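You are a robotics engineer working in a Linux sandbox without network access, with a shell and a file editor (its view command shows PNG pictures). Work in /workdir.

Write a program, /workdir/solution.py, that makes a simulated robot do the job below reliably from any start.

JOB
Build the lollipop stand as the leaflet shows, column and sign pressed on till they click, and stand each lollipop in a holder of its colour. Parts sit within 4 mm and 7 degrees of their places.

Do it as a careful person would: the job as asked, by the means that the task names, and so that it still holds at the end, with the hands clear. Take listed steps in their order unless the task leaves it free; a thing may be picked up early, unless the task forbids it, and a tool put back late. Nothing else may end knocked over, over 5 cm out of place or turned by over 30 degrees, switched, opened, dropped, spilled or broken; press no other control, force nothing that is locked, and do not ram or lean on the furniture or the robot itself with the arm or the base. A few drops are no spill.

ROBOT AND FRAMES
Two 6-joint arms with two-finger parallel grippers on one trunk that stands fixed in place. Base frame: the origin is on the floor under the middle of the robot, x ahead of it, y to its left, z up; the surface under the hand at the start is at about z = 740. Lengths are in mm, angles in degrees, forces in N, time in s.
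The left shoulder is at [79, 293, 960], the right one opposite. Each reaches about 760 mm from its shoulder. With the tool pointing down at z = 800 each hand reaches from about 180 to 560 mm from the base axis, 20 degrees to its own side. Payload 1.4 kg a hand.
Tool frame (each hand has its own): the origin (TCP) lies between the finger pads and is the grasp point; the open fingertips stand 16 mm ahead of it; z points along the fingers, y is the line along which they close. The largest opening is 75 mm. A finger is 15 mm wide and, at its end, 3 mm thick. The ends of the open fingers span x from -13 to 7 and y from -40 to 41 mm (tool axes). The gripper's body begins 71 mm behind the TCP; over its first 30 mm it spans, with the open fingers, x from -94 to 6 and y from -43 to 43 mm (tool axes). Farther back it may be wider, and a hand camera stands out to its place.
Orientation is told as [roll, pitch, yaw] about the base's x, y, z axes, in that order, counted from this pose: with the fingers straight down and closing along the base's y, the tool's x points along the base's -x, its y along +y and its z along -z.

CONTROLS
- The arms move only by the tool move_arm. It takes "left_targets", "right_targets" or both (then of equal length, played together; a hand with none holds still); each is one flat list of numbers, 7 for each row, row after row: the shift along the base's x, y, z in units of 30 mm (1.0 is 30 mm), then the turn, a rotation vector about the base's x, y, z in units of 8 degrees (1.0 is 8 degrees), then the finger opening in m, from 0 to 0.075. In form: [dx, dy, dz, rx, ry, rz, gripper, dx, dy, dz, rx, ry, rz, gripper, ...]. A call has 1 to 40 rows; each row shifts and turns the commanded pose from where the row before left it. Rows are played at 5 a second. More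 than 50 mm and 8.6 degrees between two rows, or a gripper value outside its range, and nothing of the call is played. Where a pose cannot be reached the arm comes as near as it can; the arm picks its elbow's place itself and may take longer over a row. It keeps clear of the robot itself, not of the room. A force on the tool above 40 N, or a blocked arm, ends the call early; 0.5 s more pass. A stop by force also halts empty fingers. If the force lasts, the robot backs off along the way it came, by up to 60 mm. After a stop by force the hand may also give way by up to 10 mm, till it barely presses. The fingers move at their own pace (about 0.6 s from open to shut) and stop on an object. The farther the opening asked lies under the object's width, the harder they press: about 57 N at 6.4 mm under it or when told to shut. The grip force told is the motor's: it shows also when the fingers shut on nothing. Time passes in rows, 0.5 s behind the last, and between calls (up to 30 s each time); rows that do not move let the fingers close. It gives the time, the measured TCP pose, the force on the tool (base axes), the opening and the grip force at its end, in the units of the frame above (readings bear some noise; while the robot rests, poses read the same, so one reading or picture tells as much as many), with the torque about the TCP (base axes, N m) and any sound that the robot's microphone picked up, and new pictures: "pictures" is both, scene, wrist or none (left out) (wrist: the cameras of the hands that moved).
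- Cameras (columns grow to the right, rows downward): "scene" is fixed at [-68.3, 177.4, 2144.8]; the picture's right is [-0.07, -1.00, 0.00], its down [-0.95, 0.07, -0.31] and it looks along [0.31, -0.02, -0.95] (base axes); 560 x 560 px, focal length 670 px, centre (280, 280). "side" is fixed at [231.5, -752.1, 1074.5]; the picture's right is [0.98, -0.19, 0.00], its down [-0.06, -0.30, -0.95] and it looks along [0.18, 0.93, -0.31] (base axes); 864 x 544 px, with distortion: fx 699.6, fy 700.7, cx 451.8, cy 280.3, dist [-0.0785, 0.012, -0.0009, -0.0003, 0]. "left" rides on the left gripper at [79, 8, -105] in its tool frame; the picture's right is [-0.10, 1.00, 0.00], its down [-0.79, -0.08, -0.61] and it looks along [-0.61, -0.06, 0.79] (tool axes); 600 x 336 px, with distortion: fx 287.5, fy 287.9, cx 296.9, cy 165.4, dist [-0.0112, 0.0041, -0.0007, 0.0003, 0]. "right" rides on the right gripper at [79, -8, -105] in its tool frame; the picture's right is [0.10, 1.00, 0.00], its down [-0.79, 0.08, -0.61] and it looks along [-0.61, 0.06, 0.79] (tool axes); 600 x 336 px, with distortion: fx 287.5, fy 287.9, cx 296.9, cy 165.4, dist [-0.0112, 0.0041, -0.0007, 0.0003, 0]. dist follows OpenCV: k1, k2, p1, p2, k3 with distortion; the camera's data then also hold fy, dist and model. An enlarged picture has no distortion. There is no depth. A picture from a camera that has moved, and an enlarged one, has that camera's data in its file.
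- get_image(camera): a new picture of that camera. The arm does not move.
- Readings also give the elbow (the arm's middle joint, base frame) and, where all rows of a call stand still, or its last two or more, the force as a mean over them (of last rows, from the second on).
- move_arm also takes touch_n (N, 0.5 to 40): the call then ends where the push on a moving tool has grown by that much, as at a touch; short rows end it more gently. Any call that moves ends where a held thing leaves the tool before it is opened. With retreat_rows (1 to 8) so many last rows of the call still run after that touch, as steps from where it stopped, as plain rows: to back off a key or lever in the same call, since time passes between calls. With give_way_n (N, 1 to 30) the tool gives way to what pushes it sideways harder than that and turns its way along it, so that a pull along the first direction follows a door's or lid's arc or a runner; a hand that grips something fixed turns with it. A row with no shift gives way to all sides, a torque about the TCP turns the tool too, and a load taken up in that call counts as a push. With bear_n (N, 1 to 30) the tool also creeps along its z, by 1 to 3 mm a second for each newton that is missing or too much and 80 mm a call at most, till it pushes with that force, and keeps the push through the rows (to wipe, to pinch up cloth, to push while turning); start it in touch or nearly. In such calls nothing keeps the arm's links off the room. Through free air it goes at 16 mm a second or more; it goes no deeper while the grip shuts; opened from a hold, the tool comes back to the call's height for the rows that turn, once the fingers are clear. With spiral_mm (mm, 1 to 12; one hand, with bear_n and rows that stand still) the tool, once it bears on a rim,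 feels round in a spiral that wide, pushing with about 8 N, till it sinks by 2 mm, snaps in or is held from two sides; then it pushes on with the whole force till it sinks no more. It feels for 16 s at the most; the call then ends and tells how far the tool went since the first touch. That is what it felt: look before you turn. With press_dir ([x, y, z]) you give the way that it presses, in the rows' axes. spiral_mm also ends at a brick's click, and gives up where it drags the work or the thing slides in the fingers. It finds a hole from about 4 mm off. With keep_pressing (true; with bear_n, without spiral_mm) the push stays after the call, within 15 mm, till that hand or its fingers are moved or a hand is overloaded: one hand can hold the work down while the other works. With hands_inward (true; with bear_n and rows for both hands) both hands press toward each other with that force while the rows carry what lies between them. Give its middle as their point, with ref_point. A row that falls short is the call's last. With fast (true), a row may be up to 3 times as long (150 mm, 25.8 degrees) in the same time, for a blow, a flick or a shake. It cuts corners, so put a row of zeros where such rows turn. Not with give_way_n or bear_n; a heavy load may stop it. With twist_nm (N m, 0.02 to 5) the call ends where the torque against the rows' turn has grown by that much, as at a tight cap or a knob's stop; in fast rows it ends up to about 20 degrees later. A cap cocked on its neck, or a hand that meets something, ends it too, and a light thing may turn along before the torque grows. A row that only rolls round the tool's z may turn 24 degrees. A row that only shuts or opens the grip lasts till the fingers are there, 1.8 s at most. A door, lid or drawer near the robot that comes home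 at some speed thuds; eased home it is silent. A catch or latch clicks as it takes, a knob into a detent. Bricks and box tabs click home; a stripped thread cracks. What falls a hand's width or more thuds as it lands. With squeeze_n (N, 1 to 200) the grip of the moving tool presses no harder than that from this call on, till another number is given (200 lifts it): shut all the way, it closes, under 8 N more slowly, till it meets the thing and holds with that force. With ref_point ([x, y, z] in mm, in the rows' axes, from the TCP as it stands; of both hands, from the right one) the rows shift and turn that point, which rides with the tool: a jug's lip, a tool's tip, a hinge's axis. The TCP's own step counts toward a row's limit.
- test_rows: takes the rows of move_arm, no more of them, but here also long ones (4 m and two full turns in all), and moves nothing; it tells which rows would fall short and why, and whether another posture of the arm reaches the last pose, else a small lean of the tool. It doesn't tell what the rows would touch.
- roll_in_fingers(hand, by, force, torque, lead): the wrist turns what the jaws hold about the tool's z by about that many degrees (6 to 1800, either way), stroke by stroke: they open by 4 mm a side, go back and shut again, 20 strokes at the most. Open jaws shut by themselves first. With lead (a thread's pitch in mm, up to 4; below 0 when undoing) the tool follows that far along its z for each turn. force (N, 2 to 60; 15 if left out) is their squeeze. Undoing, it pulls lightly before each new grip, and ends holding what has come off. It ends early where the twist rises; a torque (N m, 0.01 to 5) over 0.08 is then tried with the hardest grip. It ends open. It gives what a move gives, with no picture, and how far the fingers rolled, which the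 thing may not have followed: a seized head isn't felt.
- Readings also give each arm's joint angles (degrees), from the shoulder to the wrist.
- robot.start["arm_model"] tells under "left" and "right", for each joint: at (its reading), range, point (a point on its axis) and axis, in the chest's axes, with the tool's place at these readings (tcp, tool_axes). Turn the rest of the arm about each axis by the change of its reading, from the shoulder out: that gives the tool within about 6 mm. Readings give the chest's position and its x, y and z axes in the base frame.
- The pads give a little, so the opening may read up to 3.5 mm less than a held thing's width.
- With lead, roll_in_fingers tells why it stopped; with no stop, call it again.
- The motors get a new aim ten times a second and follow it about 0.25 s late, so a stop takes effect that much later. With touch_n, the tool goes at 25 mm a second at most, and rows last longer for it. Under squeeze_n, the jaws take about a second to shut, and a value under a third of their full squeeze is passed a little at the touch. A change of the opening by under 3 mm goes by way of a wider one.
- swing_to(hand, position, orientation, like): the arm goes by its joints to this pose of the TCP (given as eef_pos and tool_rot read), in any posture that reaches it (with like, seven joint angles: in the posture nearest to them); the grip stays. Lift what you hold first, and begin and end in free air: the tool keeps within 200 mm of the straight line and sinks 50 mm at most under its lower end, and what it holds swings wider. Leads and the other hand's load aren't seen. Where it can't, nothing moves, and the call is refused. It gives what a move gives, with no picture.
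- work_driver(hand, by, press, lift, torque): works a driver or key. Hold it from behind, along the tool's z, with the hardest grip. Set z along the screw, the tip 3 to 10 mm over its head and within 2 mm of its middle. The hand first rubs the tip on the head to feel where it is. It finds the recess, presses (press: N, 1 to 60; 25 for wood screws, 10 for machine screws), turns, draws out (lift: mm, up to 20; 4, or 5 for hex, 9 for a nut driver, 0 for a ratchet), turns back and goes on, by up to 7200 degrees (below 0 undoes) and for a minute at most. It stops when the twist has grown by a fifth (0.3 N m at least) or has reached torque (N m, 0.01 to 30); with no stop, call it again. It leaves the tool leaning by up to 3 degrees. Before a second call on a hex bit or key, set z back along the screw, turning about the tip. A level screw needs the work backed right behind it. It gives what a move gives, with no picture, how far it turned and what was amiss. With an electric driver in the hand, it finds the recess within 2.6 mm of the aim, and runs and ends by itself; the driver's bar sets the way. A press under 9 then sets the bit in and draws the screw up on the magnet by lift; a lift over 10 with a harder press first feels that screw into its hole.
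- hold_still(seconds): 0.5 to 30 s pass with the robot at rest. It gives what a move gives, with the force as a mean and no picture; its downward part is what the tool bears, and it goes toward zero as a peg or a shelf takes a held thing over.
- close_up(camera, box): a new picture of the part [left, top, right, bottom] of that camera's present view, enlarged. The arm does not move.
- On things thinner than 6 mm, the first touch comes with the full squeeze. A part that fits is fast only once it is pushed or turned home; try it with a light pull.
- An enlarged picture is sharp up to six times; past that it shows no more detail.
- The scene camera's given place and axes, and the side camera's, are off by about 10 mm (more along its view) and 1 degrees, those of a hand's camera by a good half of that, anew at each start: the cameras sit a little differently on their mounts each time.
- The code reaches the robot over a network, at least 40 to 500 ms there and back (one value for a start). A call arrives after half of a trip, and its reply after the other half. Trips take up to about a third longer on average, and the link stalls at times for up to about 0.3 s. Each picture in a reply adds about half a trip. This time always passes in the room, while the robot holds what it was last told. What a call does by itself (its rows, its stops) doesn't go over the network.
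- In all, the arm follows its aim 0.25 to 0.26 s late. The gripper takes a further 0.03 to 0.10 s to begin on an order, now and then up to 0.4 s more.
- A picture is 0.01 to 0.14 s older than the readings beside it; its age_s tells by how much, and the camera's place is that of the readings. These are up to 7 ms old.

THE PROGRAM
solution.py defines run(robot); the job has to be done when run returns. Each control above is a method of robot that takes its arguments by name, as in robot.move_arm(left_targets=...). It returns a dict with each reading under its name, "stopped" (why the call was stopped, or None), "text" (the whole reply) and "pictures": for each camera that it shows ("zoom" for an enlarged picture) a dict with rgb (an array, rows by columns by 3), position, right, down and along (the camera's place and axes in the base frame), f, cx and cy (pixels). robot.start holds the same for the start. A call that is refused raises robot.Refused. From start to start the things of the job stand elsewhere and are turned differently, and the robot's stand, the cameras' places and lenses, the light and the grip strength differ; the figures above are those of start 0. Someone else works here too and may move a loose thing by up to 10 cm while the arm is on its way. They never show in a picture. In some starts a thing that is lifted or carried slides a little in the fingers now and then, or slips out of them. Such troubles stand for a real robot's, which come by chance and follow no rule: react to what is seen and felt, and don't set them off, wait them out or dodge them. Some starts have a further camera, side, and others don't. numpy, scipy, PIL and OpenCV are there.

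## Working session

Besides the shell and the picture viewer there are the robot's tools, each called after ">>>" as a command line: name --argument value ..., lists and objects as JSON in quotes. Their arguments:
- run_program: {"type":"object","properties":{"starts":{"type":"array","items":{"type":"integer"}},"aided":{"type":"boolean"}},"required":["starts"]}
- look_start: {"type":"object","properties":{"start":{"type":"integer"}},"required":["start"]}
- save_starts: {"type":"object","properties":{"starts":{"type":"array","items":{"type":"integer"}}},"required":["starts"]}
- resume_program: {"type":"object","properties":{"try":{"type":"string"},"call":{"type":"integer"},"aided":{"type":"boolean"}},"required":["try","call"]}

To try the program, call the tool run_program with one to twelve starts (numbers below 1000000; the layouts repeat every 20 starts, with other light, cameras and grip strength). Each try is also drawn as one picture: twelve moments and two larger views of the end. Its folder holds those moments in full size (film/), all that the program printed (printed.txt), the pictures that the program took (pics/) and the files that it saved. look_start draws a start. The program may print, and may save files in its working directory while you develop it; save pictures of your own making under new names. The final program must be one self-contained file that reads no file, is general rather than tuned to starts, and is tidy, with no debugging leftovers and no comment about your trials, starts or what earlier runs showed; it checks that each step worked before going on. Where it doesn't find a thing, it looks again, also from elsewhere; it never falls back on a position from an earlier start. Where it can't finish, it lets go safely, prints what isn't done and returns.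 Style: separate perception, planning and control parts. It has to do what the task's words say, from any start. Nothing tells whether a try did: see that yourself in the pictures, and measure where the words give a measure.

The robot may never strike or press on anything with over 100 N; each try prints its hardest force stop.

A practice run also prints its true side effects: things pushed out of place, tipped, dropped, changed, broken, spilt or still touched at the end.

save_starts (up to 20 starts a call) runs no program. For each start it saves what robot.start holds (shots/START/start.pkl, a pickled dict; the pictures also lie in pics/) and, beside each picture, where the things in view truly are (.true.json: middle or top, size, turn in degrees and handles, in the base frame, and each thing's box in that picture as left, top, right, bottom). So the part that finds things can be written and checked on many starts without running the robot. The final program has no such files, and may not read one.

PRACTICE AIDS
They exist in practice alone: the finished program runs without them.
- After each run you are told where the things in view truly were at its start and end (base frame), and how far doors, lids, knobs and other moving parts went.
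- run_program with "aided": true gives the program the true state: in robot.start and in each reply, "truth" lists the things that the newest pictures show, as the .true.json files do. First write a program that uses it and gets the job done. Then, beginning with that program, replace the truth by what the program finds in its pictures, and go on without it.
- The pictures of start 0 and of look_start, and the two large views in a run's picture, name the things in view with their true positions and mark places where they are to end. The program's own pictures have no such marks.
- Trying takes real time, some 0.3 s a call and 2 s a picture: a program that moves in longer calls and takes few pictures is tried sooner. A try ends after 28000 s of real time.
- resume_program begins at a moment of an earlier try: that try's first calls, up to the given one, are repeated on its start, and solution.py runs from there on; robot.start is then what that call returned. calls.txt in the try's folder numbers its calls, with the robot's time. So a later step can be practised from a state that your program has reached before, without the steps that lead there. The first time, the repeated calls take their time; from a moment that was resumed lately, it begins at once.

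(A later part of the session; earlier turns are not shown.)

```bash
cd /workdir; cat dev/parts/20_perception.py; cat dev/x/t1.py
```

```text
# ======================================================================================
# Perception
# ======================================================================================

def likeness(rgb, colour):
    """How much white-balanced pixels have one of the strong colours, from about 0 to 1."""
    r, g, b = rgb[..., 0], rgb[..., 1], rgb[..., 2]
    if colour == "printed":
        return np.maximum(likeness(rgb, "red"), likeness(rgb, "yellow"))
    excess = {"red": lambda: r - np.maximum(g, b) - np.abs(g - b),
              "green": lambda: 1.2 * (g - np.maximum(r, b)),
              "purple": lambda: 1.2 * np.minimum(b - g, 3 * (r - g)),
              "yellow": lambda: np.minimum(r, g) - b - np.abs(r - g) / 2}[colour]()
    return np.clip(excess / (np.maximum(np.maximum(r, g), b) + 10), 0, 1)


def sample(image, pixels, outside=0):
    """Values of an image at pixel positions (..., 2)."""
    flat = np.asarray(pixels, np.float32).reshape(-1, 2)
    padded = np.resize(flat, (-(-len(flat) // 1024), 1024, 2))
    values = cv2.remap(image, padded, None, cv2.INTER_LINEAR, borderValue=(outside,) * 4)
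    values = values.reshape(-1, *image.shape[2:])[:len(flat)]
    return values.reshape(*np.shape(pixels)[:-1], *image.shape[2:])


def camera_pose(picture):
    left, _, right = np.linalg.svd(np.c_[picture["right"], picture["down"], picture["along"]])
    return pose(left @ right, picture["position"])


class Lens:
    """The projection of a camera, from points in its own axes to pixels."""

    def __init__(self, picture):
        self.focal = np.array([picture["f"], picture.get("fy", picture["f"])])
        self.centre = np.array([picture["cx"], picture["cy"]]) - 0.5
        self.radial = np.array(picture.get("dist", (0, 0))[:2], float)
        self.size = np.array(picture["rgb"].shape[1::-1])

    def _stretch(self, flat):
        square = np.minimum((flat ** 2).sum(axis=-1, keepdims=True), 2.0)
        return 1 + square * (self.radial[0] + square * self.radial[1])

    def pixels(self, points):
        flat = points[..., :2] / np.maximum(points[..., 2:], 1.0)
        return flat * self._stretch(flat) * self.focal + self.centre

    def ray(self, pixel):
        flat = bent = (np.asarray(pixel) - self.centre) / self.focal
        for _ in range(3):
            flat = bent / self._stretch(flat)
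        return unit(np.r_[flat, 1.0])

    def shows(self, pixels, border=3):
        return ((pixels > border) & (pixels < self.size - 1 - border)).all(axis=-1)


class View:
    """A white-balanced picture with the place of its camera."""

    def __init__(self, picture, place):
        self.lens = Lens(picture)
        self.pose = place
        image = picture["rgb"].astype(np.float32)
        pixels = image[::4, ::4].reshape(-1, 3)
        grey = pixels[(pixels.min(1) > 0.72 * pixels.max(1)) & (pixels.min(1) > 50) & (pixels.max(1) < 245)]
        tint = np.median(grey / grey.mean(1, keepdims=True), axis=0) if len(grey) > 200 else np.ones(3)
        self.image = image / tint.astype(np.float32)
        self.grey = self.image.mean(axis=2)
        self._masks = {}

    @property
    def eye(self):
        return self.pose[:3, 3]

    def pixels(self, points):
        return self.lens.pixels(apply(inverse(self.pose), points))

    def on_plane(self, pixel, height):
        ray = self.pose[:3, :3] @ self.lens.ray(pixel)
        return self.eye + ray * (height - self.eye[2]) / min(ray[2], -1e-3)

    def scale(self, point):
        """Pixels to the millimetre at a point."""
        return self.lens.focal[0] / max(apply(inverse(self.pose), point)[2], 1.0)

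    def mask(self, colour):
        if colour not in self._masks:
            self._masks[colour] = np.clip((likeness(self.image, colour) - 0.2) / 0.2, 0, 1)
        return self._masks[colour]


# ---- Fitting a model to the edges in a picture ---------------------------------------

def outline(thing, solid, view, spacing):
    """Points on a solid's outline (in the thing's axes) and their outward normals in the picture."""
    pixels = view.pixels(apply(thing.pose, solid.points))
    first = cv2.convexHull(pixels.astype(np.float32), returnPoints=False)[:, 0]
    second = np.roll(first, -1)
    sides = pixels[second] - pixels[first]
    lengths = np.linalg.norm(sides, axis=1) + 1e-9
    ends = np.r_[0, np.cumsum(lengths)]
    spacing = max(spacing, ends[-1] / 400)
    marks = np.arange(spacing / 2, ends[-1], spacing)
    k = np.searchsorted(ends, marks) - 1
    depths = np.maximum(apply(inverse(view.pose) @ thing.pose, solid.points)[:, 2], 1.0)
    share = (marks - ends[k]) / lengths[k]
    share = share / depths[second[k]] / (share / depths[second[k]] + (1 - share) / depths[first[k]])
    points = solid.points[first[k]] * (1 - share[:, None]) + solid.points[second[k]] * share[:, None]
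    return points, np.c_[sides[k, 1], -sides[k, 0]] / lengths[k, None]


def visible_outline(thing, solid, view, others, spacing=4):
    points, normals = outline(thing, solid, view, spacing)
    placed = apply(thing.pose, points)
    keep = view.lens.shows(view.pixels(placed))
    if solid.shown:
        keep &= solid.shown(points, apply(inverse(thing.pose), view.eye))
    for other in [thing, *others]:
        if keep.any():
            keep[keep] = ~other.hides(placed[keep], view.eye, skip=solid if other is thing else None)
    return points[keep], normals[keep]


def nearest_edges(view, pixels, normals, colour, reach):
    """Along each normal, the offset of the likeliest edge of a solid of that colour (or NaN)."""
    offsets = np.arange(-np.ceil(reach) - 5, np.ceil(reach) + 5.1, 0.5)
    across = np.c_[-normals[:, 1], normals[:, 0]]
    lines = pixels[:, None] + offsets[None, :, None] * normals[:, None]
    lines = np.clip([lines + side * across[:, None] for side in (-1, 0, 1)], 0, view.lens.size - 1)
    profiles = sample(view.image, lines).mean(axis=0)
    slopes = 2 * np.linalg.norm(gaussian_filter1d(profiles, 1.5, axis=1, order=1), axis=2)
    smooth = gaussian_filter1d(profiles, 1.0, axis=1)
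    inside, outside = np.roll(smooth, 4, axis=1), np.roll(smooth, -4, axis=1)
    contrast = slopes / (smooth.max(axis=2) + 25)
    if colour in ("white", "dark"):
        neutral = inside.min(axis=2) + 12 > 0.72 * inside.max(axis=2)
        brighter = inside.mean(axis=2) > outside.mean(axis=2)
        merit = np.sqrt(contrast) * neutral * (np.where(brighter, 1, 0.7) if colour == "white" else ~brighter)
    else:
        step = likeness(inside, colour) - likeness(outside, colour)
        merit = np.sqrt(contrast) * np.where(step > 0.12, np.sqrt(np.abs(step)), 0)
    peaks = (slopes >= np.roll(slopes, 1, axis=1)) & (slopes > np.roll(slopes, -1, axis=1)) & (contrast > 0.022)
    merit = merit * peaks * (np.abs(offsets) <= reach) * np.exp(-0.7 * (offsets / reach) ** 2)
    best, rows = np.clip(merit.argmax(axis=1), 1, len(offsets) - 2), np.arange(len(pixels))
    before, peak, after = (slopes[rows, best + k] for k in (-1, 0, 1))
    fraction = 0.5 * (before - after) / np.minimum(before - 2 * peak + after, -1e-6)
    return np.where(merit[rows, best] > 0, offsets[best] + 0.5 * fraction, np.nan)


def trace(things, view, others, reach):
    """Outline points of things (base frame), with their normals and the edge found for each."""
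    traced = [np.zeros((0, 7))]
    for thing in things:
        rest = [other for other in [*things, *others] if other is not thing]
        for solid in thing.solids:
            if solid.colour:
                points, normals = visible_outline(thing, solid, view, rest)
                if len(points):
                    points = apply(thing.pose, points)
                    pixels = view.pixels(points)
                    offsets = nearest_edges(view, pixels, normals, solid.colour, reach)
                    traced.append(np.c_[points, normals, pixels + offsets[:, None] * normals])
    traced = np.vstack(traced)
    return traced[:, :3], traced[:, 3:5], traced[:, 5:]


class Fit:
    """A fitted pose, its covariance in its own axes, and the share of the outline that was seen."""

    def __init__(self, place, covariance=None, support=0.0, count=0):
        self.pose = place
        self.covariance = covariance
        self.support = support
        self.count = count


def fit_pose(things, view, spread, reach=4.0, others=(), frame=None):
    """Move rigidly joined things till their outlines lie on the picture's edges.

    spread: how far frame (the first thing's pose unless given) may shift along and turn about
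    the base's axes. reach: how many mm off the outlines may be at first.
    """
    start = current = things[0].pose if frame is None else frame
    offsets = [inverse(start) @ thing.pose for thing in things]
    axes = np.kron(np.eye(2), start[:3, :3])
    prior = axes.T @ np.diag(1 / np.square(spread, dtype=float)) @ axes
    widest = np.clip(reach * view.scale(things[0].middle), 3, 40)
    for window in [*np.geomspace(widest, 2.5, 2 + int(np.log2(widest / 2.5) * 1.3)), 2.5]:
        moved = [Thing(t.kind, current @ offset, t.solids) for t, offset in zip(things, offsets)]
        points, normals, edges = trace(moved, view, others, window)
        found = ~np.isnan(edges[:, 0])
        if found.sum() < 12:
            return Fit(start)
        local, normals, edges = apply(inverse(current), points[found]), normals[found], edges[found]

        def misfit(place):
            return ((view.pixels(apply(place, local)) - edges) * normals).sum(axis=1)

        for _ in range(3):
            errors = misfit(current)
            slopes = np.array([misfit(nudged(current, step)) - errors for step in np.eye(6) * 0.01]).T * 100
            weights = 0.25 / (1 + (errors / max(window / 4, 0.7)) ** 2)
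            information = (slopes.T * weights) @ slopes + prior
            pull = slopes.T @ (weights * errors) + prior @ difference(start, current)
            current = nudged(current, -np.linalg.solve(information, pull))
    close = int((np.abs(misfit(current)) < 1.3).sum())
    return Fit(current, np.linalg.inv(information), close / len(points), close)


def best_fit(candidates, view, spread, reach=4.0, others=()):
    fits = [fit_pose([candidate], view, spread, reach, others) for candidate in candidates]
    return max(fits, key=lambda fit: fit.support)


FLAT = (15, 15, 0.3, 0.1, 0.1, 25)


# ---- Finding things on the table -----------------------------------------------------

class Plan:
    """A picture resampled on a level plane, as a map with x along its rows and y along its columns."""

    CELL = 2.0

    def __init__(self, view, height, region):
        self.view = view
        (self.x0, x1), (self.y0, y1) = region
        xs, ys = np.meshgrid(np.arange(self.x0, x1, self.CELL), np.arange(self.y0, y1, self.CELL), indexing="ij")
        self.pixels = view.pixels(np.stack([xs, ys, np.full(xs.shape, height)], axis=-1))

    def of(self, image):
        cell = self.CELL * self.view.scale(self.view.on_plane(self.view.lens.size / 2, TABLE_HEIGHT))
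        return sample(cv2.GaussianBlur(image, (0, 0), max(0.3, 0.4 * cell)), self.pixels)

    def around(self, values, inner, outer):
        """Mean of a map over a ring round each cell."""
        steps = np.arange(-(outer // self.CELL), outer // self.CELL + 1) * self.CELL
        radii = np.hypot(*np.meshgrid(steps, steps))
        ring = ((radii >= inner) & (radii <= outer)).astype(np.float32)
        return cv2.filter2D(values, -1, ring / ring.sum(), borderType=cv2.BORDER_CONSTANT)

    def at_offset(self, values, offset):
        return np.roll(values, np.round(-np.asarray(offset) / self.CELL).astype(int), axis=(0, 1))

    def peaks(self, score, floor, apart):
        """(cell, xy) of the local maxima over floor, the best first."""
        cells = np.argwhere((score == maximum_filter(score, int(apart / self.CELL) * 2 + 1)) & (score > floor))
        cells = sorted(map(tuple, cells), key=lambda cell: -score[cell])
        return [(cell, np.array([self.x0, self.y0]) + np.array(cell) * self.CELL) for cell in cells]


def find_base(view, table, region):
    """A dark disc with a bright post, on a lighter table."""
    plan = Plan(view, table + 12, region)
    light = np.log(plan.of(view.grey) + 10)
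    disc = plan.around(light, 40, 70)
    spread = np.sqrt(np.maximum(plan.around(light ** 2, 40, 70) - disc ** 2, 0))
    post = maximum_filter(plan.around(light, 0, 8), 17)
    score = np.minimum(plan.around(light, 86, 100) - disc, post - disc - 0.3) - spread
    for _, xy in plan.peaks(score, 0.1, 60)[:3]:
        disc_fit = fit_pose([Thing("base", resting_pose("base", xy, 0, table), SOLIDS["base"][:1])],
                            view, (15, 15, 0.3, 0.1, 0.1, 0.1), 14)
        if disc_fit.support > 0.45:
            turns = [Thing("base", disc_fit.pose @ turn("z", a), SOLIDS["base"][1:]) for a in (0, 30, -30)]
            post_fit = best_fit(turns, view, (3, 3, 0.3, 0.1, 0.1, 25), 5)
            if post_fit.support > 0.4:
                yaw = wrapped(bearing(post_fit.pose[:3, 0]), 90)
                return Thing("base", resting_pose("base", disc_fit.pose[:3, 3], yaw, table))
    return None


def find_tier(kind, view, height, region):
    """The ring of coloured holders of a tier whose foot is at that height."""
    plan = Plan(view, height + 15, region)
    spots = {}
    for colour in {colour for colour, _ in HOLDERS[kind]}:
        mask = plan.of(view.mask(colour))
        spots[colour] = np.clip(plan.around(mask, 0, 7) - 1.5 * plan.around(mask, 13, 19), 0, 0.6) / 0.6
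    yaws = np.arange(0, 90, 3.0)
    scores = np.array([np.mean([plan.at_offset(spots[colour], apply(turn("z", yaw), (*centre, 0))[:2])
                                for colour, centre in HOLDERS[kind]], axis=0) for yaw in yaws])
    for cell, xy in plan.peaks(scores.max(axis=0), 0.45, 40)[:3]:
        guess = Thing(kind, resting_pose(kind, xy, yaws[scores[:, cell[0], cell[1]].argmax()], height))
        fit = fit_pose([guess], view, (10, 10, 8, 1.5, 1.5, 10), 5)
        if fit.support > 0.5:
            centre = view.on_plane(view.pixels(apply(fit.pose, (0, 0, 15))), height + 15)
            return Thing(kind, resting_pose(kind, centre, bearing(fit.pose[:3, 0]), height))
    return None


def silhouette(thing, view, corner, shape, colours):
    """Where a thing shows those colours, in a window of the picture."""
    canvas = np.zeros(shape, np.float32)
    for solid in sorted(thing.solids, key=lambda s: -np.linalg.norm(apply(thing.pose, s.centre) - view.eye)):
        hull = cv2.convexHull(np.round((view.pixels(apply(thing.pose, solid.points)) - corner) * 8).astype(np.int32))
        cv2.fillConvexPoly(canvas, hull, float(solid.colour in colours), shift=3)
    return canvas


def find_tall_part(kind, view, table, region):
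    """The column or the sign, standing or lying, from the shape of its patch of colour."""
    colours = ("yellow",) if kind == "column" else ("red", "printed")
    mask = (view.mask("yellow" if kind == "column" else "printed") > 0.5).astype(np.uint8)
    size = int(8 * view.scale(view.on_plane(view.lens.size / 2, table))) | 1
    mask = cv2.morphologyEx(mask, cv2.MORPH_CLOSE, cv2.getStructuringElement(cv2.MORPH_ELLIPSE, (size, size)))
    count, labels, boxes, centres = cv2.connectedComponentsWithStats(mask)
    best_score, best = 0.55, None
    for label in range(1, count):
        spot = view.on_plane(centres[label], table + 45)
        area = boxes[label, 4] / view.scale(spot) ** 2
        if not (650 < area < 16000 and all(low < v < high for v, (low, high) in zip(spot, region))):
            continue
        border = int(60 * view.scale(spot))
        corner = np.maximum(boxes[label, :2] - border, 0)
        right, bottom = boxes[label, :2] + boxes[label, 2:4] + border
        patch = (labels[corner[1]:bottom, corner[0]:right] == label).astype(np.float32)
        for lying, heading in [(False, a) for a in range(0, 90, 15)] + [(True, a) for a in range(0, 360, 12)]:
            level = table + (17 if lying else 60)
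            xy = view.on_plane(centres[label], level)
            for _ in range(3):
                guess = Thing(kind, resting_pose(kind, xy, heading, table, lying))
                drawn = silhouette(guess, view, corner, patch.shape, colours)
                moments = cv2.moments(drawn)
                if moments["m00"] < 1:
                    break
                middle = corner + np.array([moments["m10"], moments["m01"]]) / moments["m00"]
                xy = xy + view.on_plane(centres[label], level) - view.on_plane(middle, level)
            score = (drawn * patch).sum() / np.maximum(drawn, patch).sum() - 0.06 * lying
            if score > best_score:
                fit = fit_pose([guess], view, (5, 5, 3, 1, 1, 12), 5)
                if score * 0.5 + fit.support * 0.5 > 0.6:
                    best_score = score
                    best = Thing(kind, resting_pose(kind, Thing(kind, fit.pose).middle,
                                                    heading_of(Thing(kind, fit.pose)), table, lying))
    return best


def stick_heading(view, xy, table):
    """The heading of a lying lollipop with its ball at xy, and how plainly its stick shows."""
    headings = np.arange(0, 360, 1.5)
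    poses = shift(xy[0], xy[1], 0) @ turn("z", headings) @ resting_pose("red", (0, 0), 0, table)
    points = apply(poses, [(0, 0, -along) for along in np.arange(27, 78, 2.5)])
    sideways = 4.8 * unit(np.cross(points - view.eye, poses[:, None, :3, 2]))
    light = cv2.GaussianBlur(view.image.min(axis=2), (0, 0), max(0.4, 0.6 * view.scale(poses[0, :3, 3])))
    middle, left, right = (sample(light, view.pixels(points + k * sideways)) for k in (0, 1, -1))
    ridges = (middle - (left + right) / 2 - np.abs(left - right) / 4) / (middle + 10)
    scores = gaussian_filter1d(np.clip(ridges, -0.05, 0.16).mean(axis=1), 1.0, mode="wrap")
    return headings[scores.argmax()], scores.max()


def find_lollipops(view, table, region, colours=LOLLIPOPS):
    """Lollipops lying at that height: a ball of colour with a bright stick."""
    plan = Plan(view, table + BALL_RADIUS, region)
    found = []
    for colour in colours:
        mask = plan.of(view.mask(colour))
        fill = plan.around(mask, 0, 13)
        for _, xy in plan.peaks(np.where(plan.around(mask, 20, 26) < 0.3, fill, 0), 0.42, 10):
            heading, plainness = stick_heading(view, xy, table)
            if plainness > 0.045 and all(np.linalg.norm(other.position[:2] - xy) > 18 for other in found):
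                found.append(Thing(colour, resting_pose(colour, xy, heading, table)))
    return found


def find_leaflet(view, base):
    """The leaflet's easel behind the base, as an obstacle: a bright sheet leaning back."""
    width, back, top = 210, 149, 257
    sheet = np.array([(0, -width, 0), (0, width, 0), (back, width, top), (back, -width, top)], float)
    shares = np.linspace(0.08, 0.92, 10)[:, None]
    rim = np.vstack([a + shares * (b - a) for a, b in zip(sheet, np.roll(sheet, -1, axis=0))])
    inward = np.repeat(unit(np.roll(sheet, -2, axis=0) - np.roll(sheet, -1, axis=0)), len(shares), axis=0)
    paper = cv2.GaussianBlur(np.log(view.image[..., :2].mean(axis=2) + 10), (0, 0), 0.8)
    centre, steps = np.array([base.position[0] + 210, base.position[1], 0]), np.array([9, 9, 3.0])
    for counts in ((13, 26, 13), (4, 4, 4)):
        grid = centre + steps * np.stack(np.meshgrid(*[np.arange(-n, n + 1) for n in counts]), -1).reshape(-1, 3)
        poses = turn("z", grid[:, 2])
        poses[:, :3, 3] = np.c_[grid[:, :2], np.full(len(grid), base.position[2])]
        inside, outside = (sample(paper, view.pixels(apply(poses, rim + k * inward)), np.nan) for k in (6, -6))
        scores = np.nan_to_num(np.clip(inside - outside, -0.1, 0.12)).mean(axis=1)
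        centre, steps = grid[scores.argmax()], steps / 4
    easel = Solid([*sheet, (230, -width, 0), (230, width, 0)])
    return Thing("leaflet", poses[scores.argmax()], [easel], doubt=8.0), scores.max()


def find_things(view, table, region, kinds):
    """Loose things of those kinds that rest on the table within region ((x from, to), (y from, to))."""
    found = [find_tier(kind, view, table, region) for kind in kinds if kind in HOLDERS]
    found += [find_tall_part(kind, view, table, region) for kind in kinds if kind in ("column", "sign")]
    found = [thing for thing in found if thing]
    lollipops = find_lollipops(view, table, region, [kind for kind in kinds if kind in LOLLIPOPS])
    return found + [thing for thing in lollipops
                    if not any(part.distance(thing.position[None], np.zeros(1), 20)[0] < 6 for part in found)]

import sys; sys.path.insert(0,'/workdir/dev')
from dv import *
ims=[];REG=((130,860),(-700,800))
for s in map(int,sys.argv[1:]):
    p=pickle.load(open(f'shots/{s}/start.pkl','rb'))['pictures']['scene'];v=View(p,camera_pose(p));t0=time.time()
    T=true_things(json.load(open(f'shots/{s}/pics/000_scene.true.json'))['things'])
    b=find_base(v,740,REG);F=find_things(v,740,REG,PARTS+LOLLIPOPS);L,ls=find_leaflet(v,b) if b else (None,0)
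    E=[];bad=[];used=set()
    for f in F:
        c=min([t for t in T if t.kind==f.kind],key=lambda t:np.linalg.norm(t.position-f.position));d=np.linalg.norm(c.position-f.position)
        a=wrapped(heading_of(f)-heading_of(c),360 if f.kind in LOLLIPOPS else 90)
        if d>50 or abs(a)>9: bad.append((f.kind,f.position[:2].round().tolist(),int(d),int(a)))
        if d<50: used.add(id(c));E.append(d)
    print(s,'base',b and (b.position[:2].round(),round(heading_of(b))),'leaf',L and ((L.position-b.position)[:2].round(),round(heading_of(L)),round(float(ls),3)),'err',int(np.median(E)),'bad',bad,'miss',[t.kind[:3] for t in T if id(t) not in used],round(time.time()-t0,1))
    ims.append(draw(v,F+[x for x in (b,L) if x]))
mont(ims[:6],3)
```

```bash
cd /workdir; cat dev/base0.py; cat solution.py | tail -50; cat dev/x/a2.py; cat dev/x/a3.py
```

```text
import numpy as np, cv2, pickle, time
from scipy.spatial.transform import Rotation as Rot
np.set_printoptions(precision=2,suppress=True,linewidth=200)
R0=np.diag([-1.,1,-1])
def rot(v): return Rot.from_rotvec(np.radians(v)).as_matrix()
def rv(R): return np.degrees(Rot.from_matrix(R).as_rotvec())
def Rx(a): return rot([a,0,0])
def Ry(a): return rot([0,a,0])
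def Rz(a): return rot([0,0,a])
def pose(R,p):
    T=np.eye(4);T[:3,:3]=R;T[:3,3]=p;return T
def inv(T): return pose(T[:3,:3].T,-T[:3,:3].T@T[:3,3])
def tool(p,az=0,tilt=0,roll=0): return pose(Rz(az)@Ry(-tilt)@R0@Rz(roll),p)
def read_pose(r,side): return pose(Rot.from_euler('xyz',r[side+'_tool_rot'],degrees=True).as_matrix()@R0,r[side+'_eef_pos'])
def canon(q,side):
    s=-1 if side=='left' else 1
    return np.array([s*q[0],q[1],q[3]-90,q[4],-s*(q[5]-90),s*q[6]])
RT=np.array([[0,0,1],[0,1,0],[-1,0,0.]])
def frames(a,side):
    T=pose(Rz(a[0]),[60,300 if side=='left' else -300,960]);F=[T]
    for R,p in ((Ry(a[1]),[20,0,0]),(Ry(a[2]),[0,0,264]),(Ry(a[3]),[245,0,60]),(Rz(a[4]),[74,0,0]),(Rx(a[5]),[0,0,0]),(RT,[166.3,0,-44])):
        T=T@pose(R,p);F.append(T)
    return F
def fk(a,side): return frames(a,side)[-1]
LIM={'left':np.array([[-173,148],[-88,118],[-88,85],[-88,88],[-88,88],[-118,118]]),'right':np.array([[-148,173],[-88,118],[-88,85],[-88,88],[-88,88],[-118,118]])}
def ik(T,side):
    W=T[:3,3]-166.3*T[:3,2]-44*T[:3,0]-[60,300 if side=='left' else -300,960]
    az=np.degrees(np.arctan2(W[1],W[0]));M=Rz(-az)@T[:3,:3]@RT.T
    p,y,r=Rot.from_matrix(M).as_euler('YZX',degrees=True)
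    x=np.hypot(W[0],W[1])-20-74*np.cos(np.radians(p));z=W[2]+74*np.sin(np.radians(p))
    d=np.hypot(x,z);l1,l2=264,np.hypot(245,60)
    if d>l1+l2-1 or d<30: return None
    e1=np.arctan2(z,x)+np.arccos((l1*l1+d*d-l2*l2)/(2*l1*d));e2=np.arctan2(z-l1*np.sin(e1),x-l1*np.cos(e1))
    p2=90-np.degrees(e1);p23=np.degrees(np.arctan2(60,245)-e2)
    a=np.array([az,p2,p23-p2,p-p23,y,r])
    return a if np.all(a>LIM[side][:,0]) and np.all(a<LIM[side][:,1]) else None
class Bot:
    def __init__(s,robot):
        s.robot=robot;s.last=robot.start;s.log=[('start',{},robot.start)];s.open={'left':.075,'right':.075}
        s.cmd={k:read_pose(s.last,k) for k in s.open}
    def call(s,name,**kw):
        r=getattr(s.robot,name)(**kw);s.log.append((name,kw,r))
        if 'left_eef_pos' in r: s.last=r
        return r
    def pose(s,side): return read_pose(s.last,side)
    def step(s,side,d,w=(0,0,0),n=None,hold=0,**kw):
        d=np.array(d,float);w=np.array(w,float)
        n=n or int(max(1,np.ceil(np.linalg.norm(d)/30),np.ceil(np.linalg.norm(w)/8)))
        rows=[*(d/n/30),*(w/n/8),s.open[side]]*n+[0,0,0,0,0,0,s.open[side]]*hold
        s.cmd[side]=pose(rot(w)@s.cmd[side][:3,:3],s.cmd[side][:3,3]+d)
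        return s.call('move_arm',**{side+'_targets':[float(x) for x in rows]},**kw)
    def to_cmd(s,side,T,**kw):
        C=s.cmd[side];return s.step(side,T[:3,3]-C[:3,3],rv(T[:3,:3]@C[:3,:3].T),**kw)
    def to(s,side,T,**kw):
        C=s.pose(side);return s.step(side,T[:3,3]-C[:3,3],rv(T[:3,:3]@C[:3,:3].T),**kw)
    def err(s,side,T):
        C=s.pose(side);return np.r_[C[:3,3]-T[:3,3],rv(C[:3,:3]@T[:3,:3].T)]
    def zoom(s,cam,box): return s.call('close_up',camera=cam,box=[int(round(b)) for b in box])['pictures']['zoom']
    def save(s): pickle.dump(s.log,open('log.pkl','wb'))
def proj(p,X):
    X=np.atleast_2d(X)-p['position'];z=X@p['along']
    return np.c_[p['f']*(X@p['right'])/z+p['cx'],p.get('fy',p['f'])*(X@p['down'])/z+p['cy']]
CAM={'left':np.array([79,8,-105.]),'right':np.array([79,-8,-105.])}
def look_pose(side,P,dist,az,tilt,roll=0,off=12):
    """tool pose with P seen `off` degrees above the optical axis (toward tool z)"""
    T=tool([0,0,0],az,tilt,roll);a=np.radians(37.7-off)
    T[:3,3]=P-T[:3,:3]@(CAM[side]+dist*np.array([-np.sin(a),0,np.cos(a)]));return T
        C=s.cmd[side];return s.step(side,T[:3,3]-C[:3,3],rv(T[:3,:3]@C[:3,:3].T),**kw)
    def to(s,side,T,**kw):
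        C=s.pose(side);return s.step(side,T[:3,3]-C[:3,3],rv(T[:3,:3]@C[:3,:3].T),**kw)
    def err(s,side,T):
        C=s.pose(side);return np.r_[C[:3,3]-T[:3,3],rv(C[:3,:3]@T[:3,:3].T)]
    def zoom(s,cam,box): return s.call('close_up',camera=cam,box=[int(round(b)) for b in box])['pictures']['zoom']
    def save(s): pickle.dump(s.log,open('log.pkl','wb'))
def proj(p,X):
    X=np.atleast_2d(X)-p['position'];z=X@p['along']
    return np.c_[p['f']*(X@p['right'])/z+p['cx'],p.get('fy',p['f'])*(X@p['down'])/z+p['cy']]
CAM={'left':np.array([79,8,-105.]),'right':np.array([79,-8,-105.])}
def look_pose(side,P,dist,az,tilt,roll=0,off=12):
    """tool pose with P seen `off` degrees above the optical axis (toward tool z)"""
    T=tool([0,0,0],az,tilt,roll);a=np.radians(37.7-off)
    T[:3,3]=P-T[:3,:3]@(CAM[side]+dist*np.array([-np.sin(a),0,np.cos(a)]));return T
def run(robot):
    b=Bot(robot);out=[];side='right'
    def rep(tag,pic=True):
        r=b.last
        if pic:
            p=b.zoom(side,[200,10,400,200]);out.append((tag,b.last,p));tr=b.log[-1][2]['truth']
            P=b.pose(side);t=min([t for t in tr if 'cherry' in t['name']],key=lambda t:np.linalg.norm(t['centre']-P[:3,3]))
            tt=(t['centre'],t['yaw'],t['tilt'])
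        else: tt=''
        print(tag,b.pose(side)[:3,3],r[side+'_tool_rot'],'F',r[side+'_wrist_force'],'op',r[side+'_opening'],r[side+'_grip_force'],r['stopped'],r['clock'],tt)
    def at(ball,tilt):
        T=tool([0,0,0],-2-3.6,tilt-1.5);T[:3,3]=np.array(ball)+[3,-1.5,2.]-T[:3,:3]@[-3,0,6.5];return T
    def go(T,**kw):
        b.to_cmd(side,T,**kw)
    B=np.array([375,-139,752.5]);b.open[side]=.05
    go(at(B+[0,0,40],0));b.to(side,at(B+[0,0,40],0));rep('above')
    b.to(side,at(B+[0,0,4],0));b.to(side,at(B,0));rep('down')
    b.open[side]=0;b.step(side,[0,0,0],squeeze_n=10);rep('shut10')
    go(at(B+[-40,0,120],0));rep('lift')
    for sq in (4,2,1):
        b.step(side,[0,0,0],hold=10,squeeze_n=sq);rep('sq%d'%sq)
    for sq in (4,15,60):
        b.step(side,[0,0,0],hold=4,squeeze_n=sq);rep('sq%d'%sq,False)
        k={4:0,15:1,60:2}[sq]
        go(at(B+[-40,0,60],20+10*k));rep('tilt')
        go(at(B+[-40,0,14],20+10*k),n=8);rep('press')
        go(at(B+[-40,0,60],20+10*k));rep('up')
    go(at(B+[0,0,60],10));go(at(B+[0,0,18],10));b.open[side]=.05;b.step(side,[0,0,0]);print(b.last['text'][-300:]);go(at(B+[0,0,160],0))
    go(tool([300,-300,980]))
    side='left';b.open[side]=0
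    go(tool([395,168,850],0,0));go(tool([395,168,792],0,0));rep('by post',False)
    for k in range(6):
        b.step(side,[6,0,0]);rep('push',False)
    b.step(side,[-36,0,0]);b.step(side,[0,0,100]);go(tool([300,300,980]));b.call('get_image',camera='scene')
    pickle.dump(out,open('out.pkl','wb'));b.save()
import sys; sys.path.insert(0,'/workdir/dev')
from fit0 import *
from scipy.optimize import least_squares
out=pickle.load(open('dev/cal1.pkl','rb'))
MASS=[(1,[0,0,132],1.47),(2,[122,0,40],.98),(3,[50,0,10],.47),(4,[10,0,0],.4),(5,[80,0,0],.7)]
AX=[2,1,1,1,2,0]
def grav(a,side):
    F=frames(a,side);tau=np.zeros(6)
    for l,c,m in MASS:
        p=ap(F[l],np.array(c,float))
        for j in range(l+1): tau[j]+=F[j][:3,AX[j]]@np.cross((p-F[j][:3,3])/1000,[0,0,-9.81*m])
    return tau
for side,O in out.items():
    A=[ik(read_pose(r,side),side) for r,_,_ in O];G=[grav(a,side) for a in A]
    prev=[A[0]]+A[:-1];D=[np.sign(a-b) for a,b in zip(A,prev)]
    Mt=inv(read_pose(O[0][0],side))@O[0][1]
    A=[ik(Tr@inv(Mt),side) for r,Tr,_ in O]
    def res(x,use):
        R=[]
        for (r,Tr,Tt),a,g,d in zip(O,A,G,D):
            q=a+x[:6]*use[0]+x[6:12]*g*use[1]+x[12:18]*d*use[2]
            C=nudge(fk(q,side),x[18:24]*use[3])@Mt
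            Wd=pose(np.eye(3),[467,355 if side=='left' else -91,740]);Tt2=Wd@pose(Rz(x[27]),x[24:27])@inv(Wd)@Tt
            Qa=C@inv(Mt);Qb=Tt2@inv(Mt)
            Pt=Wd[:3,3]+[0,0,15]
            R+=[(ap(C@inv(Tt2),Pt)-Pt)/.3,rv(Qa[:3,:3]@Qb[:3,:3].T)/.1]
        return np.r_[np.concatenate(R),x/np.r_[[2]*6,[.3]*6,[.5]*6,[5]*3,[2]*3,.4,.4,.3,.4]]
    for use in ([0,0,0,1],[1,0,0,0],[1,0,0,1],[1,1,0,1],[1,0,1,1],[1,1,1,1]):
        s=least_squares(res,np.zeros(28),args=(use,));r=s.fun[:-28].reshape(-1,6)
        print(side,use,'rms mm',(r[:,:3]*.3).std(0),'deg',(r[:,3:]*.1).std(0))
        if use[0] and use[3]: print('    off',s.x[:6],'cmp',s.x[6:12],'bl',s.x[12:18],'mount',s.x[18:24],'obj',s.x[24:])
    print(np.array(G).mean(0),np.array(G).std(0))
    cal=globals().setdefault('cal',{});cal[side]=(s.x,Mt)
pickle.dump(cal,open('dev/cal1x.pkl','wb'))
import sys; sys.path.insert(0,'/workdir/dev')
from fit0 import *
exec(open('dev/x/a2.py').read().split('for side,O')[0].split("out=pickle")[1].split('\n',1)[1])
cal=pickle.load(open('dev/cal1x.pkl','rb'))
o=pickle.load(open('runs/004_start0/out.pkl','rb'))
def cam(side,v):
    x,Mt=cal[side];a=ik(v.T@inv(Mt),side)
    Wd=pose(np.eye(3),[467,355 if side=='left' else -91,740])
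    return inv(Wd@pose(Rz(x[27]),x[24:27])@inv(Wd))@nudge(fk(a+x[:6]+x[6:12]*grav(a,side),side),x[18:24])@Mt
def base(d): return [turned(fillet(d['R'],0,d['t'],d['f'],d['f']),'dark',sides=96),square([(d['p'],d['t']),(d['p'],d['h']-d['c']),(d['p']-d['cw'],d['h'])],'white')]
def column(d): return [square([(d['w'],0),(d['w'],d['t'])],'yellow'),square([(d['p'],d['t']),(d['p'],132-d['c']),(d['p']-d['cw'],132)],'white')]
def sign(d): return [square([(d['w'],0),(d['w'],d['t'])],'red'),turned([(d['r'],d['t']),(d['r'],d['z'])],'red'),turned(fillet(d['R'],d['z'],124,.1,d['f']),'red')]
def pop(d):
    a=np.radians(np.arange(-88,89,4))
    return [turned(list(zip(d['R']*np.cos(a),d['R']*np.sin(a))),'red'),turned([(d['r']-d['c'],-d['L']),(d['r'],-d['L']+d['c']),(d['r'],-22)],'white',sides=24)]
ims=[]
for tag,build,d,keys,W in (('base',base,dict(R=75,t=14,f=2,p=11,h=54,c=3,cw=2),['t','f','p','h','c','cw'],pose(Rz(-8),[448,180,740])),
   ('column',column,dict(w=17,t=92,p=11,c=3,cw=2),['w','t','p','c','cw'],pose(Rz(46),[429,482,740])),
   ('sign',sign,dict(w=17,t=24,r=10,z=84,R=23,f=2),['w','t','r','z','R','f'],pose(Rz(106),[588,-174,740])),
   ('pop',pop,dict(R=12.5,r=2.25,L=80.5,c=.7),['r','L','c'],pose(Rz(-2)@Ry(82.5),[341+34,-139,752.5]))):
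    M=build(d);Vs=[View(p) for r,s,p in o[tag]];Cs=[cam(s,v) for (r,s,p),v in zip(o[tag],Vs)];Ts=[]
    if tag=='base':
        best=[]
        for dx in (-10,0,10):
          for dy in (-10,0,10):
            T,e,m=fit(M[:1],inv(Cs[0])@pose(np.eye(3),[dx,dy,0])@W,Vs[0],ranges=(25,14,8,4),prior=(30,30,.01,.01,.01,.01));best.append((e,Cs[0]@T))
        W[:3,3]=min(best,key=lambda b:b[0])[1][:3,3];print('base at',W[:3,3])
    for v,C in zip(Vs,Cs):
        T=inv(C)@W
        if tag=='pop': T,e,m=fit(M,T,v,prior=(3,3,3,.3,.3,.001))
        else: T,e,m=fit(M,T,v,ranges=(10,6,4,3,2),prior=(1,1,.3,.1,.1,2))
        Ts.append(T)
    if tag!='pop': d,Ts=fit_dims(build,d,keys,Ts,Vs,6)
    M=build(d);ims+=[draw(M,Ts[k],Vs[k],2)[:,250:950] for k in (1,3)]
    for C,T in zip(Cs[:5],Ts): print('   ',(C@T)[:3,3],(C@T)[:3,2], np.degrees(np.arctan2((C@T)[1,0],(C@T)[0,0])).round(1))
mont(ims,4,'view/a.png',.65)
```

View /workdir/start0/pics/000_scene.png

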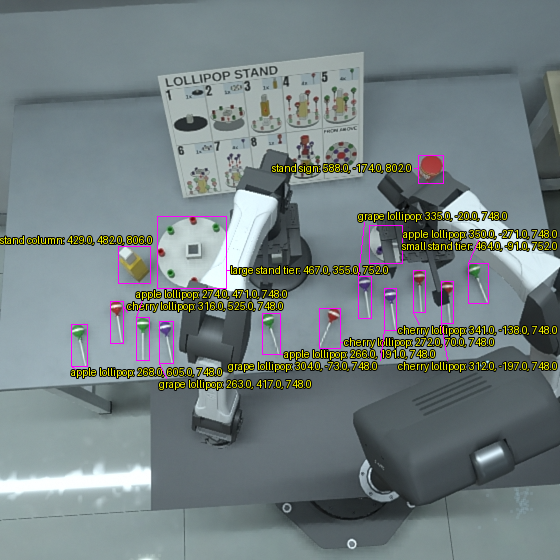

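View /workdir/start0/pics/000_side.png

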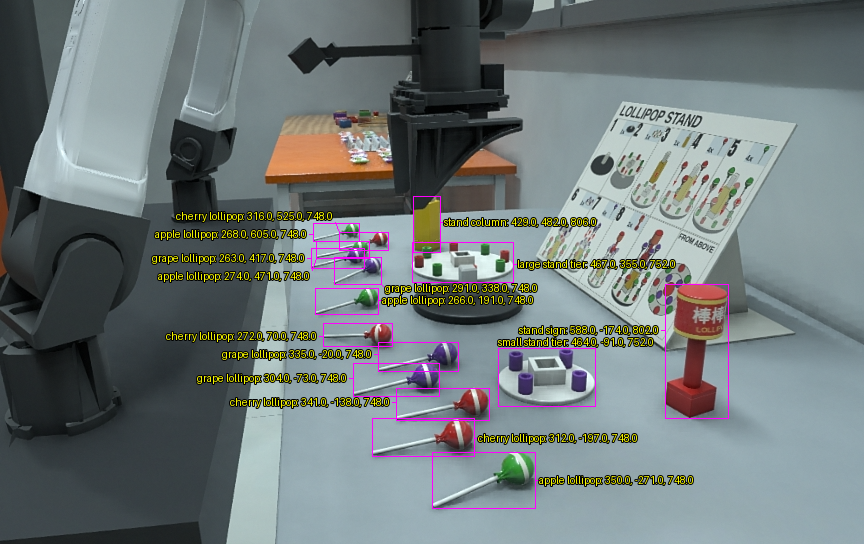

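```bash
cd /workdir; ls runs/005_start0 runs/005_start0/pics | head -30; head -c 900 runs/005_start0/calls.txt; echo; cat runs/005_start0/pics/$(ls runs/005_start0/pics | grep zoom | grep -v true | grep json | head -1); df -h . | tail -1; python3 - <<'E'
import pickle
L=pickle.load(open('runs/005_start0/log.pkl','rb'))
for n,k,r in L[5:8]:
    print(n,{a:(b if a!='right_targets' else len(b)) for a,b in k.items()},[a for a in r]); print(r['text'][:900])
E
```

```text
runs/005_start0:
calls.txt
film
film.png
log.pkl
out.pkl
pics
printed.txt
solution.py

runs/005_start0/pics:
000_left.json
000_left.png
000_right.json
000_right.png
000_scene.json
000_scene.png
000_side.json
000_side.png
003_zoom.json
003_zoom.png
006_zoom.json
006_zoom.png
009_zoom.json
009_zoom.png
011_zoom.json
011_zoom.png
013_zoom.json
013_zoom.png
016_zoom.json
1 1.9 s move_arm
2 2.7 s move_arm
3 2.9 s close_up
4 4.0 s move_arm
5 4.8 s move_arm
6 5.0 s close_up
7 7.7 s move_arm
8 7.8 s close_up
9 9.5 s move_arm
10 9.7 s close_up
11 12.6 s move_arm
12 12.7 s close_up
13 15.6 s move_arm
14 15.7 s close_up
15 18.6 s move_arm
16 18.8 s close_up
17 20.5 s move_arm
18 21.7 s move_arm
19 21.9 s close_up
20 24.2 s move_arm
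21 24.3 s close_up
22 25.4 s move_arm
23 25.6 s close_up
24 27.3 s move_arm
25 28.5 s move_arm
26 28.6 s close_up
27 30.9 s move_arm
28 31.1 s close_up
29 32.2 s move_arm
30 32.3 s close_up
31 34.0 s move_arm
32 35.1 s move_arm
33 35.3 s close_up
34 37.6 s move_arm
35 37.8 s close_up
36 39.0 s move_arm
37 39.2 s close_up
38 40.7 s move_arm
39 41.7 s move_arm
40 42.8 s move_arm
41 44.4 s move_arm
42 46.5 s move_arm
43 48.1 s move_arm
44 49.1 s move_arm
45 50.0 s move_arm
46 50.9 s move_arm
47 51.7 s move_arm
48 52.6 s move_arm
49 53.4
{"position": [297.4, -140.8, 906.4], "right": [0.0042, 1.0, -0.0034], "down": [0.8105, -0.0014, 0.5857], "along": [0.5857, -0.0052, -0.8105], "f": 501.4, "cx": 294.6, "cy": 271.3, "age_s": 0.039}/dev/vda        252G  1.8G   80G   3% /
move_arm {'right_targets': 7} ['stopped', 'text', 'clock', 'left_eef_pos', 'left_tool_rot', 'left_wrist_force', 'left_torque', 'left_opening', 'left_grip_force', 'left_joint angles', 'left_elbow', 'right_eef_pos', 'right_tool_rot', 'right_wrist_force', 'right_torque', 'right_opening', 'right_grip_force', 'right_joint angles', 'right_elbow', "right joints allow a turn about the tool's z of", 'chest position', 'chest axes', 'truth', 'pictures']
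clock: 4.8
left_eef_pos: [349.4, 187.0, 961.0]
left_tool_rot: [0.2, -0.4, 0.0]
left_wrist_force: [0.2, -0.6, -0.2]
left_torque: [0.01, 0.0, 0.0]
left_opening: 75.0
left_grip_force: 0.1
left_joint angles: [18.9, 17.3, 0.0, 88.8, 73.6, 90.4, 18.9]
left_elbow: [150.5, 269.5, 1211.6]
right_eef_pos: [375.6, -141.4, 762.3]
right_tool_rot: [0.3, 1.1, -5.5]
right_wrist_force: [0.8, 1.0, 2.2]
right_torque: [-0.04, 0.03, -0.01]
right_opening: 49.9
right_grip_force: 0.0
right_joint angles: [22.9, 41.8, 0.0, 99.9, 39.1, 89.2, 28.5]
right_elbow: [238.4, -225.1, 1157.4]
right joints allow a turn about the tool's z of: [90.0, -150.0]
chest position: [0.2, 0.1, 960.0]
chest axes: [[1.0, 0.0, 0.0], [0.0, 1.0, 0.0], [0.0, 0.0, 1.0]]
close_up {'camera': 'right', 'box': [200, 10, 400, 200]} ['stopped', 'text', '1.74 times; it has an f, cx and cy of its own', 'truth', 'pictures']
1.74 times; it has an f, cx and cy of its own
move_arm {'right_targets': 7, 'squeeze_n': 10} ['stopped', 'text', 'clock', 'left_eef_pos', 'left_tool_rot', 'left_wrist_force', 'left_mean force', 'left_torque', 'left_opening', 'left_grip_force', 'left_joint angles', 'left_elbow', 'right_eef_pos', 'right_tool_rot', 'right_wrist_force', 'right_mean force', 'right_torque', 'right_opening', 'right_grip_force', 'right_joint angles', 'right_elbow', "right joints allow a turn about the tool's z of", 'chest position', 'chest axes', 'truth', 'pictures']
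clock: 7.7
left_eef_pos: [349.4, 187.0, 961.0]
left_tool_rot: [0.2, -0.4, 0.0]
left_wrist_force: [-0.1, 0.6, -0.7]
left_mean force: [0.27, -0.01, -0.06]
left_torque: [-0.04, -0.03, 0.0]
left_opening: 75.0
left_grip_force: 0.0
left_joint angles: [18.9, 17.3, 0.0, 88.8, 73.6, 90.4, 18.9]
left_elbow: [150.5, 269.5, 1211.6]
right_eef_pos: [373.5, -142.1, 759.4]
right_tool_rot: [-0.1, 1.8, -5.3]
right_wrist_force: [-2.0, -1.3, 0.7]
right_mean force: [-1.85, -0.76, 1.07]
right_torque: [-0.01, -0.07, -0.03]
right_opening: 24.8
right_grip_force: 12.2
right_joint angles: [23.0, 42.4, 0.0, 99.7, 39.5, 89.2, 28.2]
right_elbow: [241.9, -225.7, 1157.9]
right joints allow a turn about the tool's z of: [90.0, -150.0]
chest position: [0.2, 0.1, 960.0]
chest axes: [[1.0, 0.0, 0.0], [0.0, 1.0, 0.0], [0.0, 0.0, 1.0]]
```

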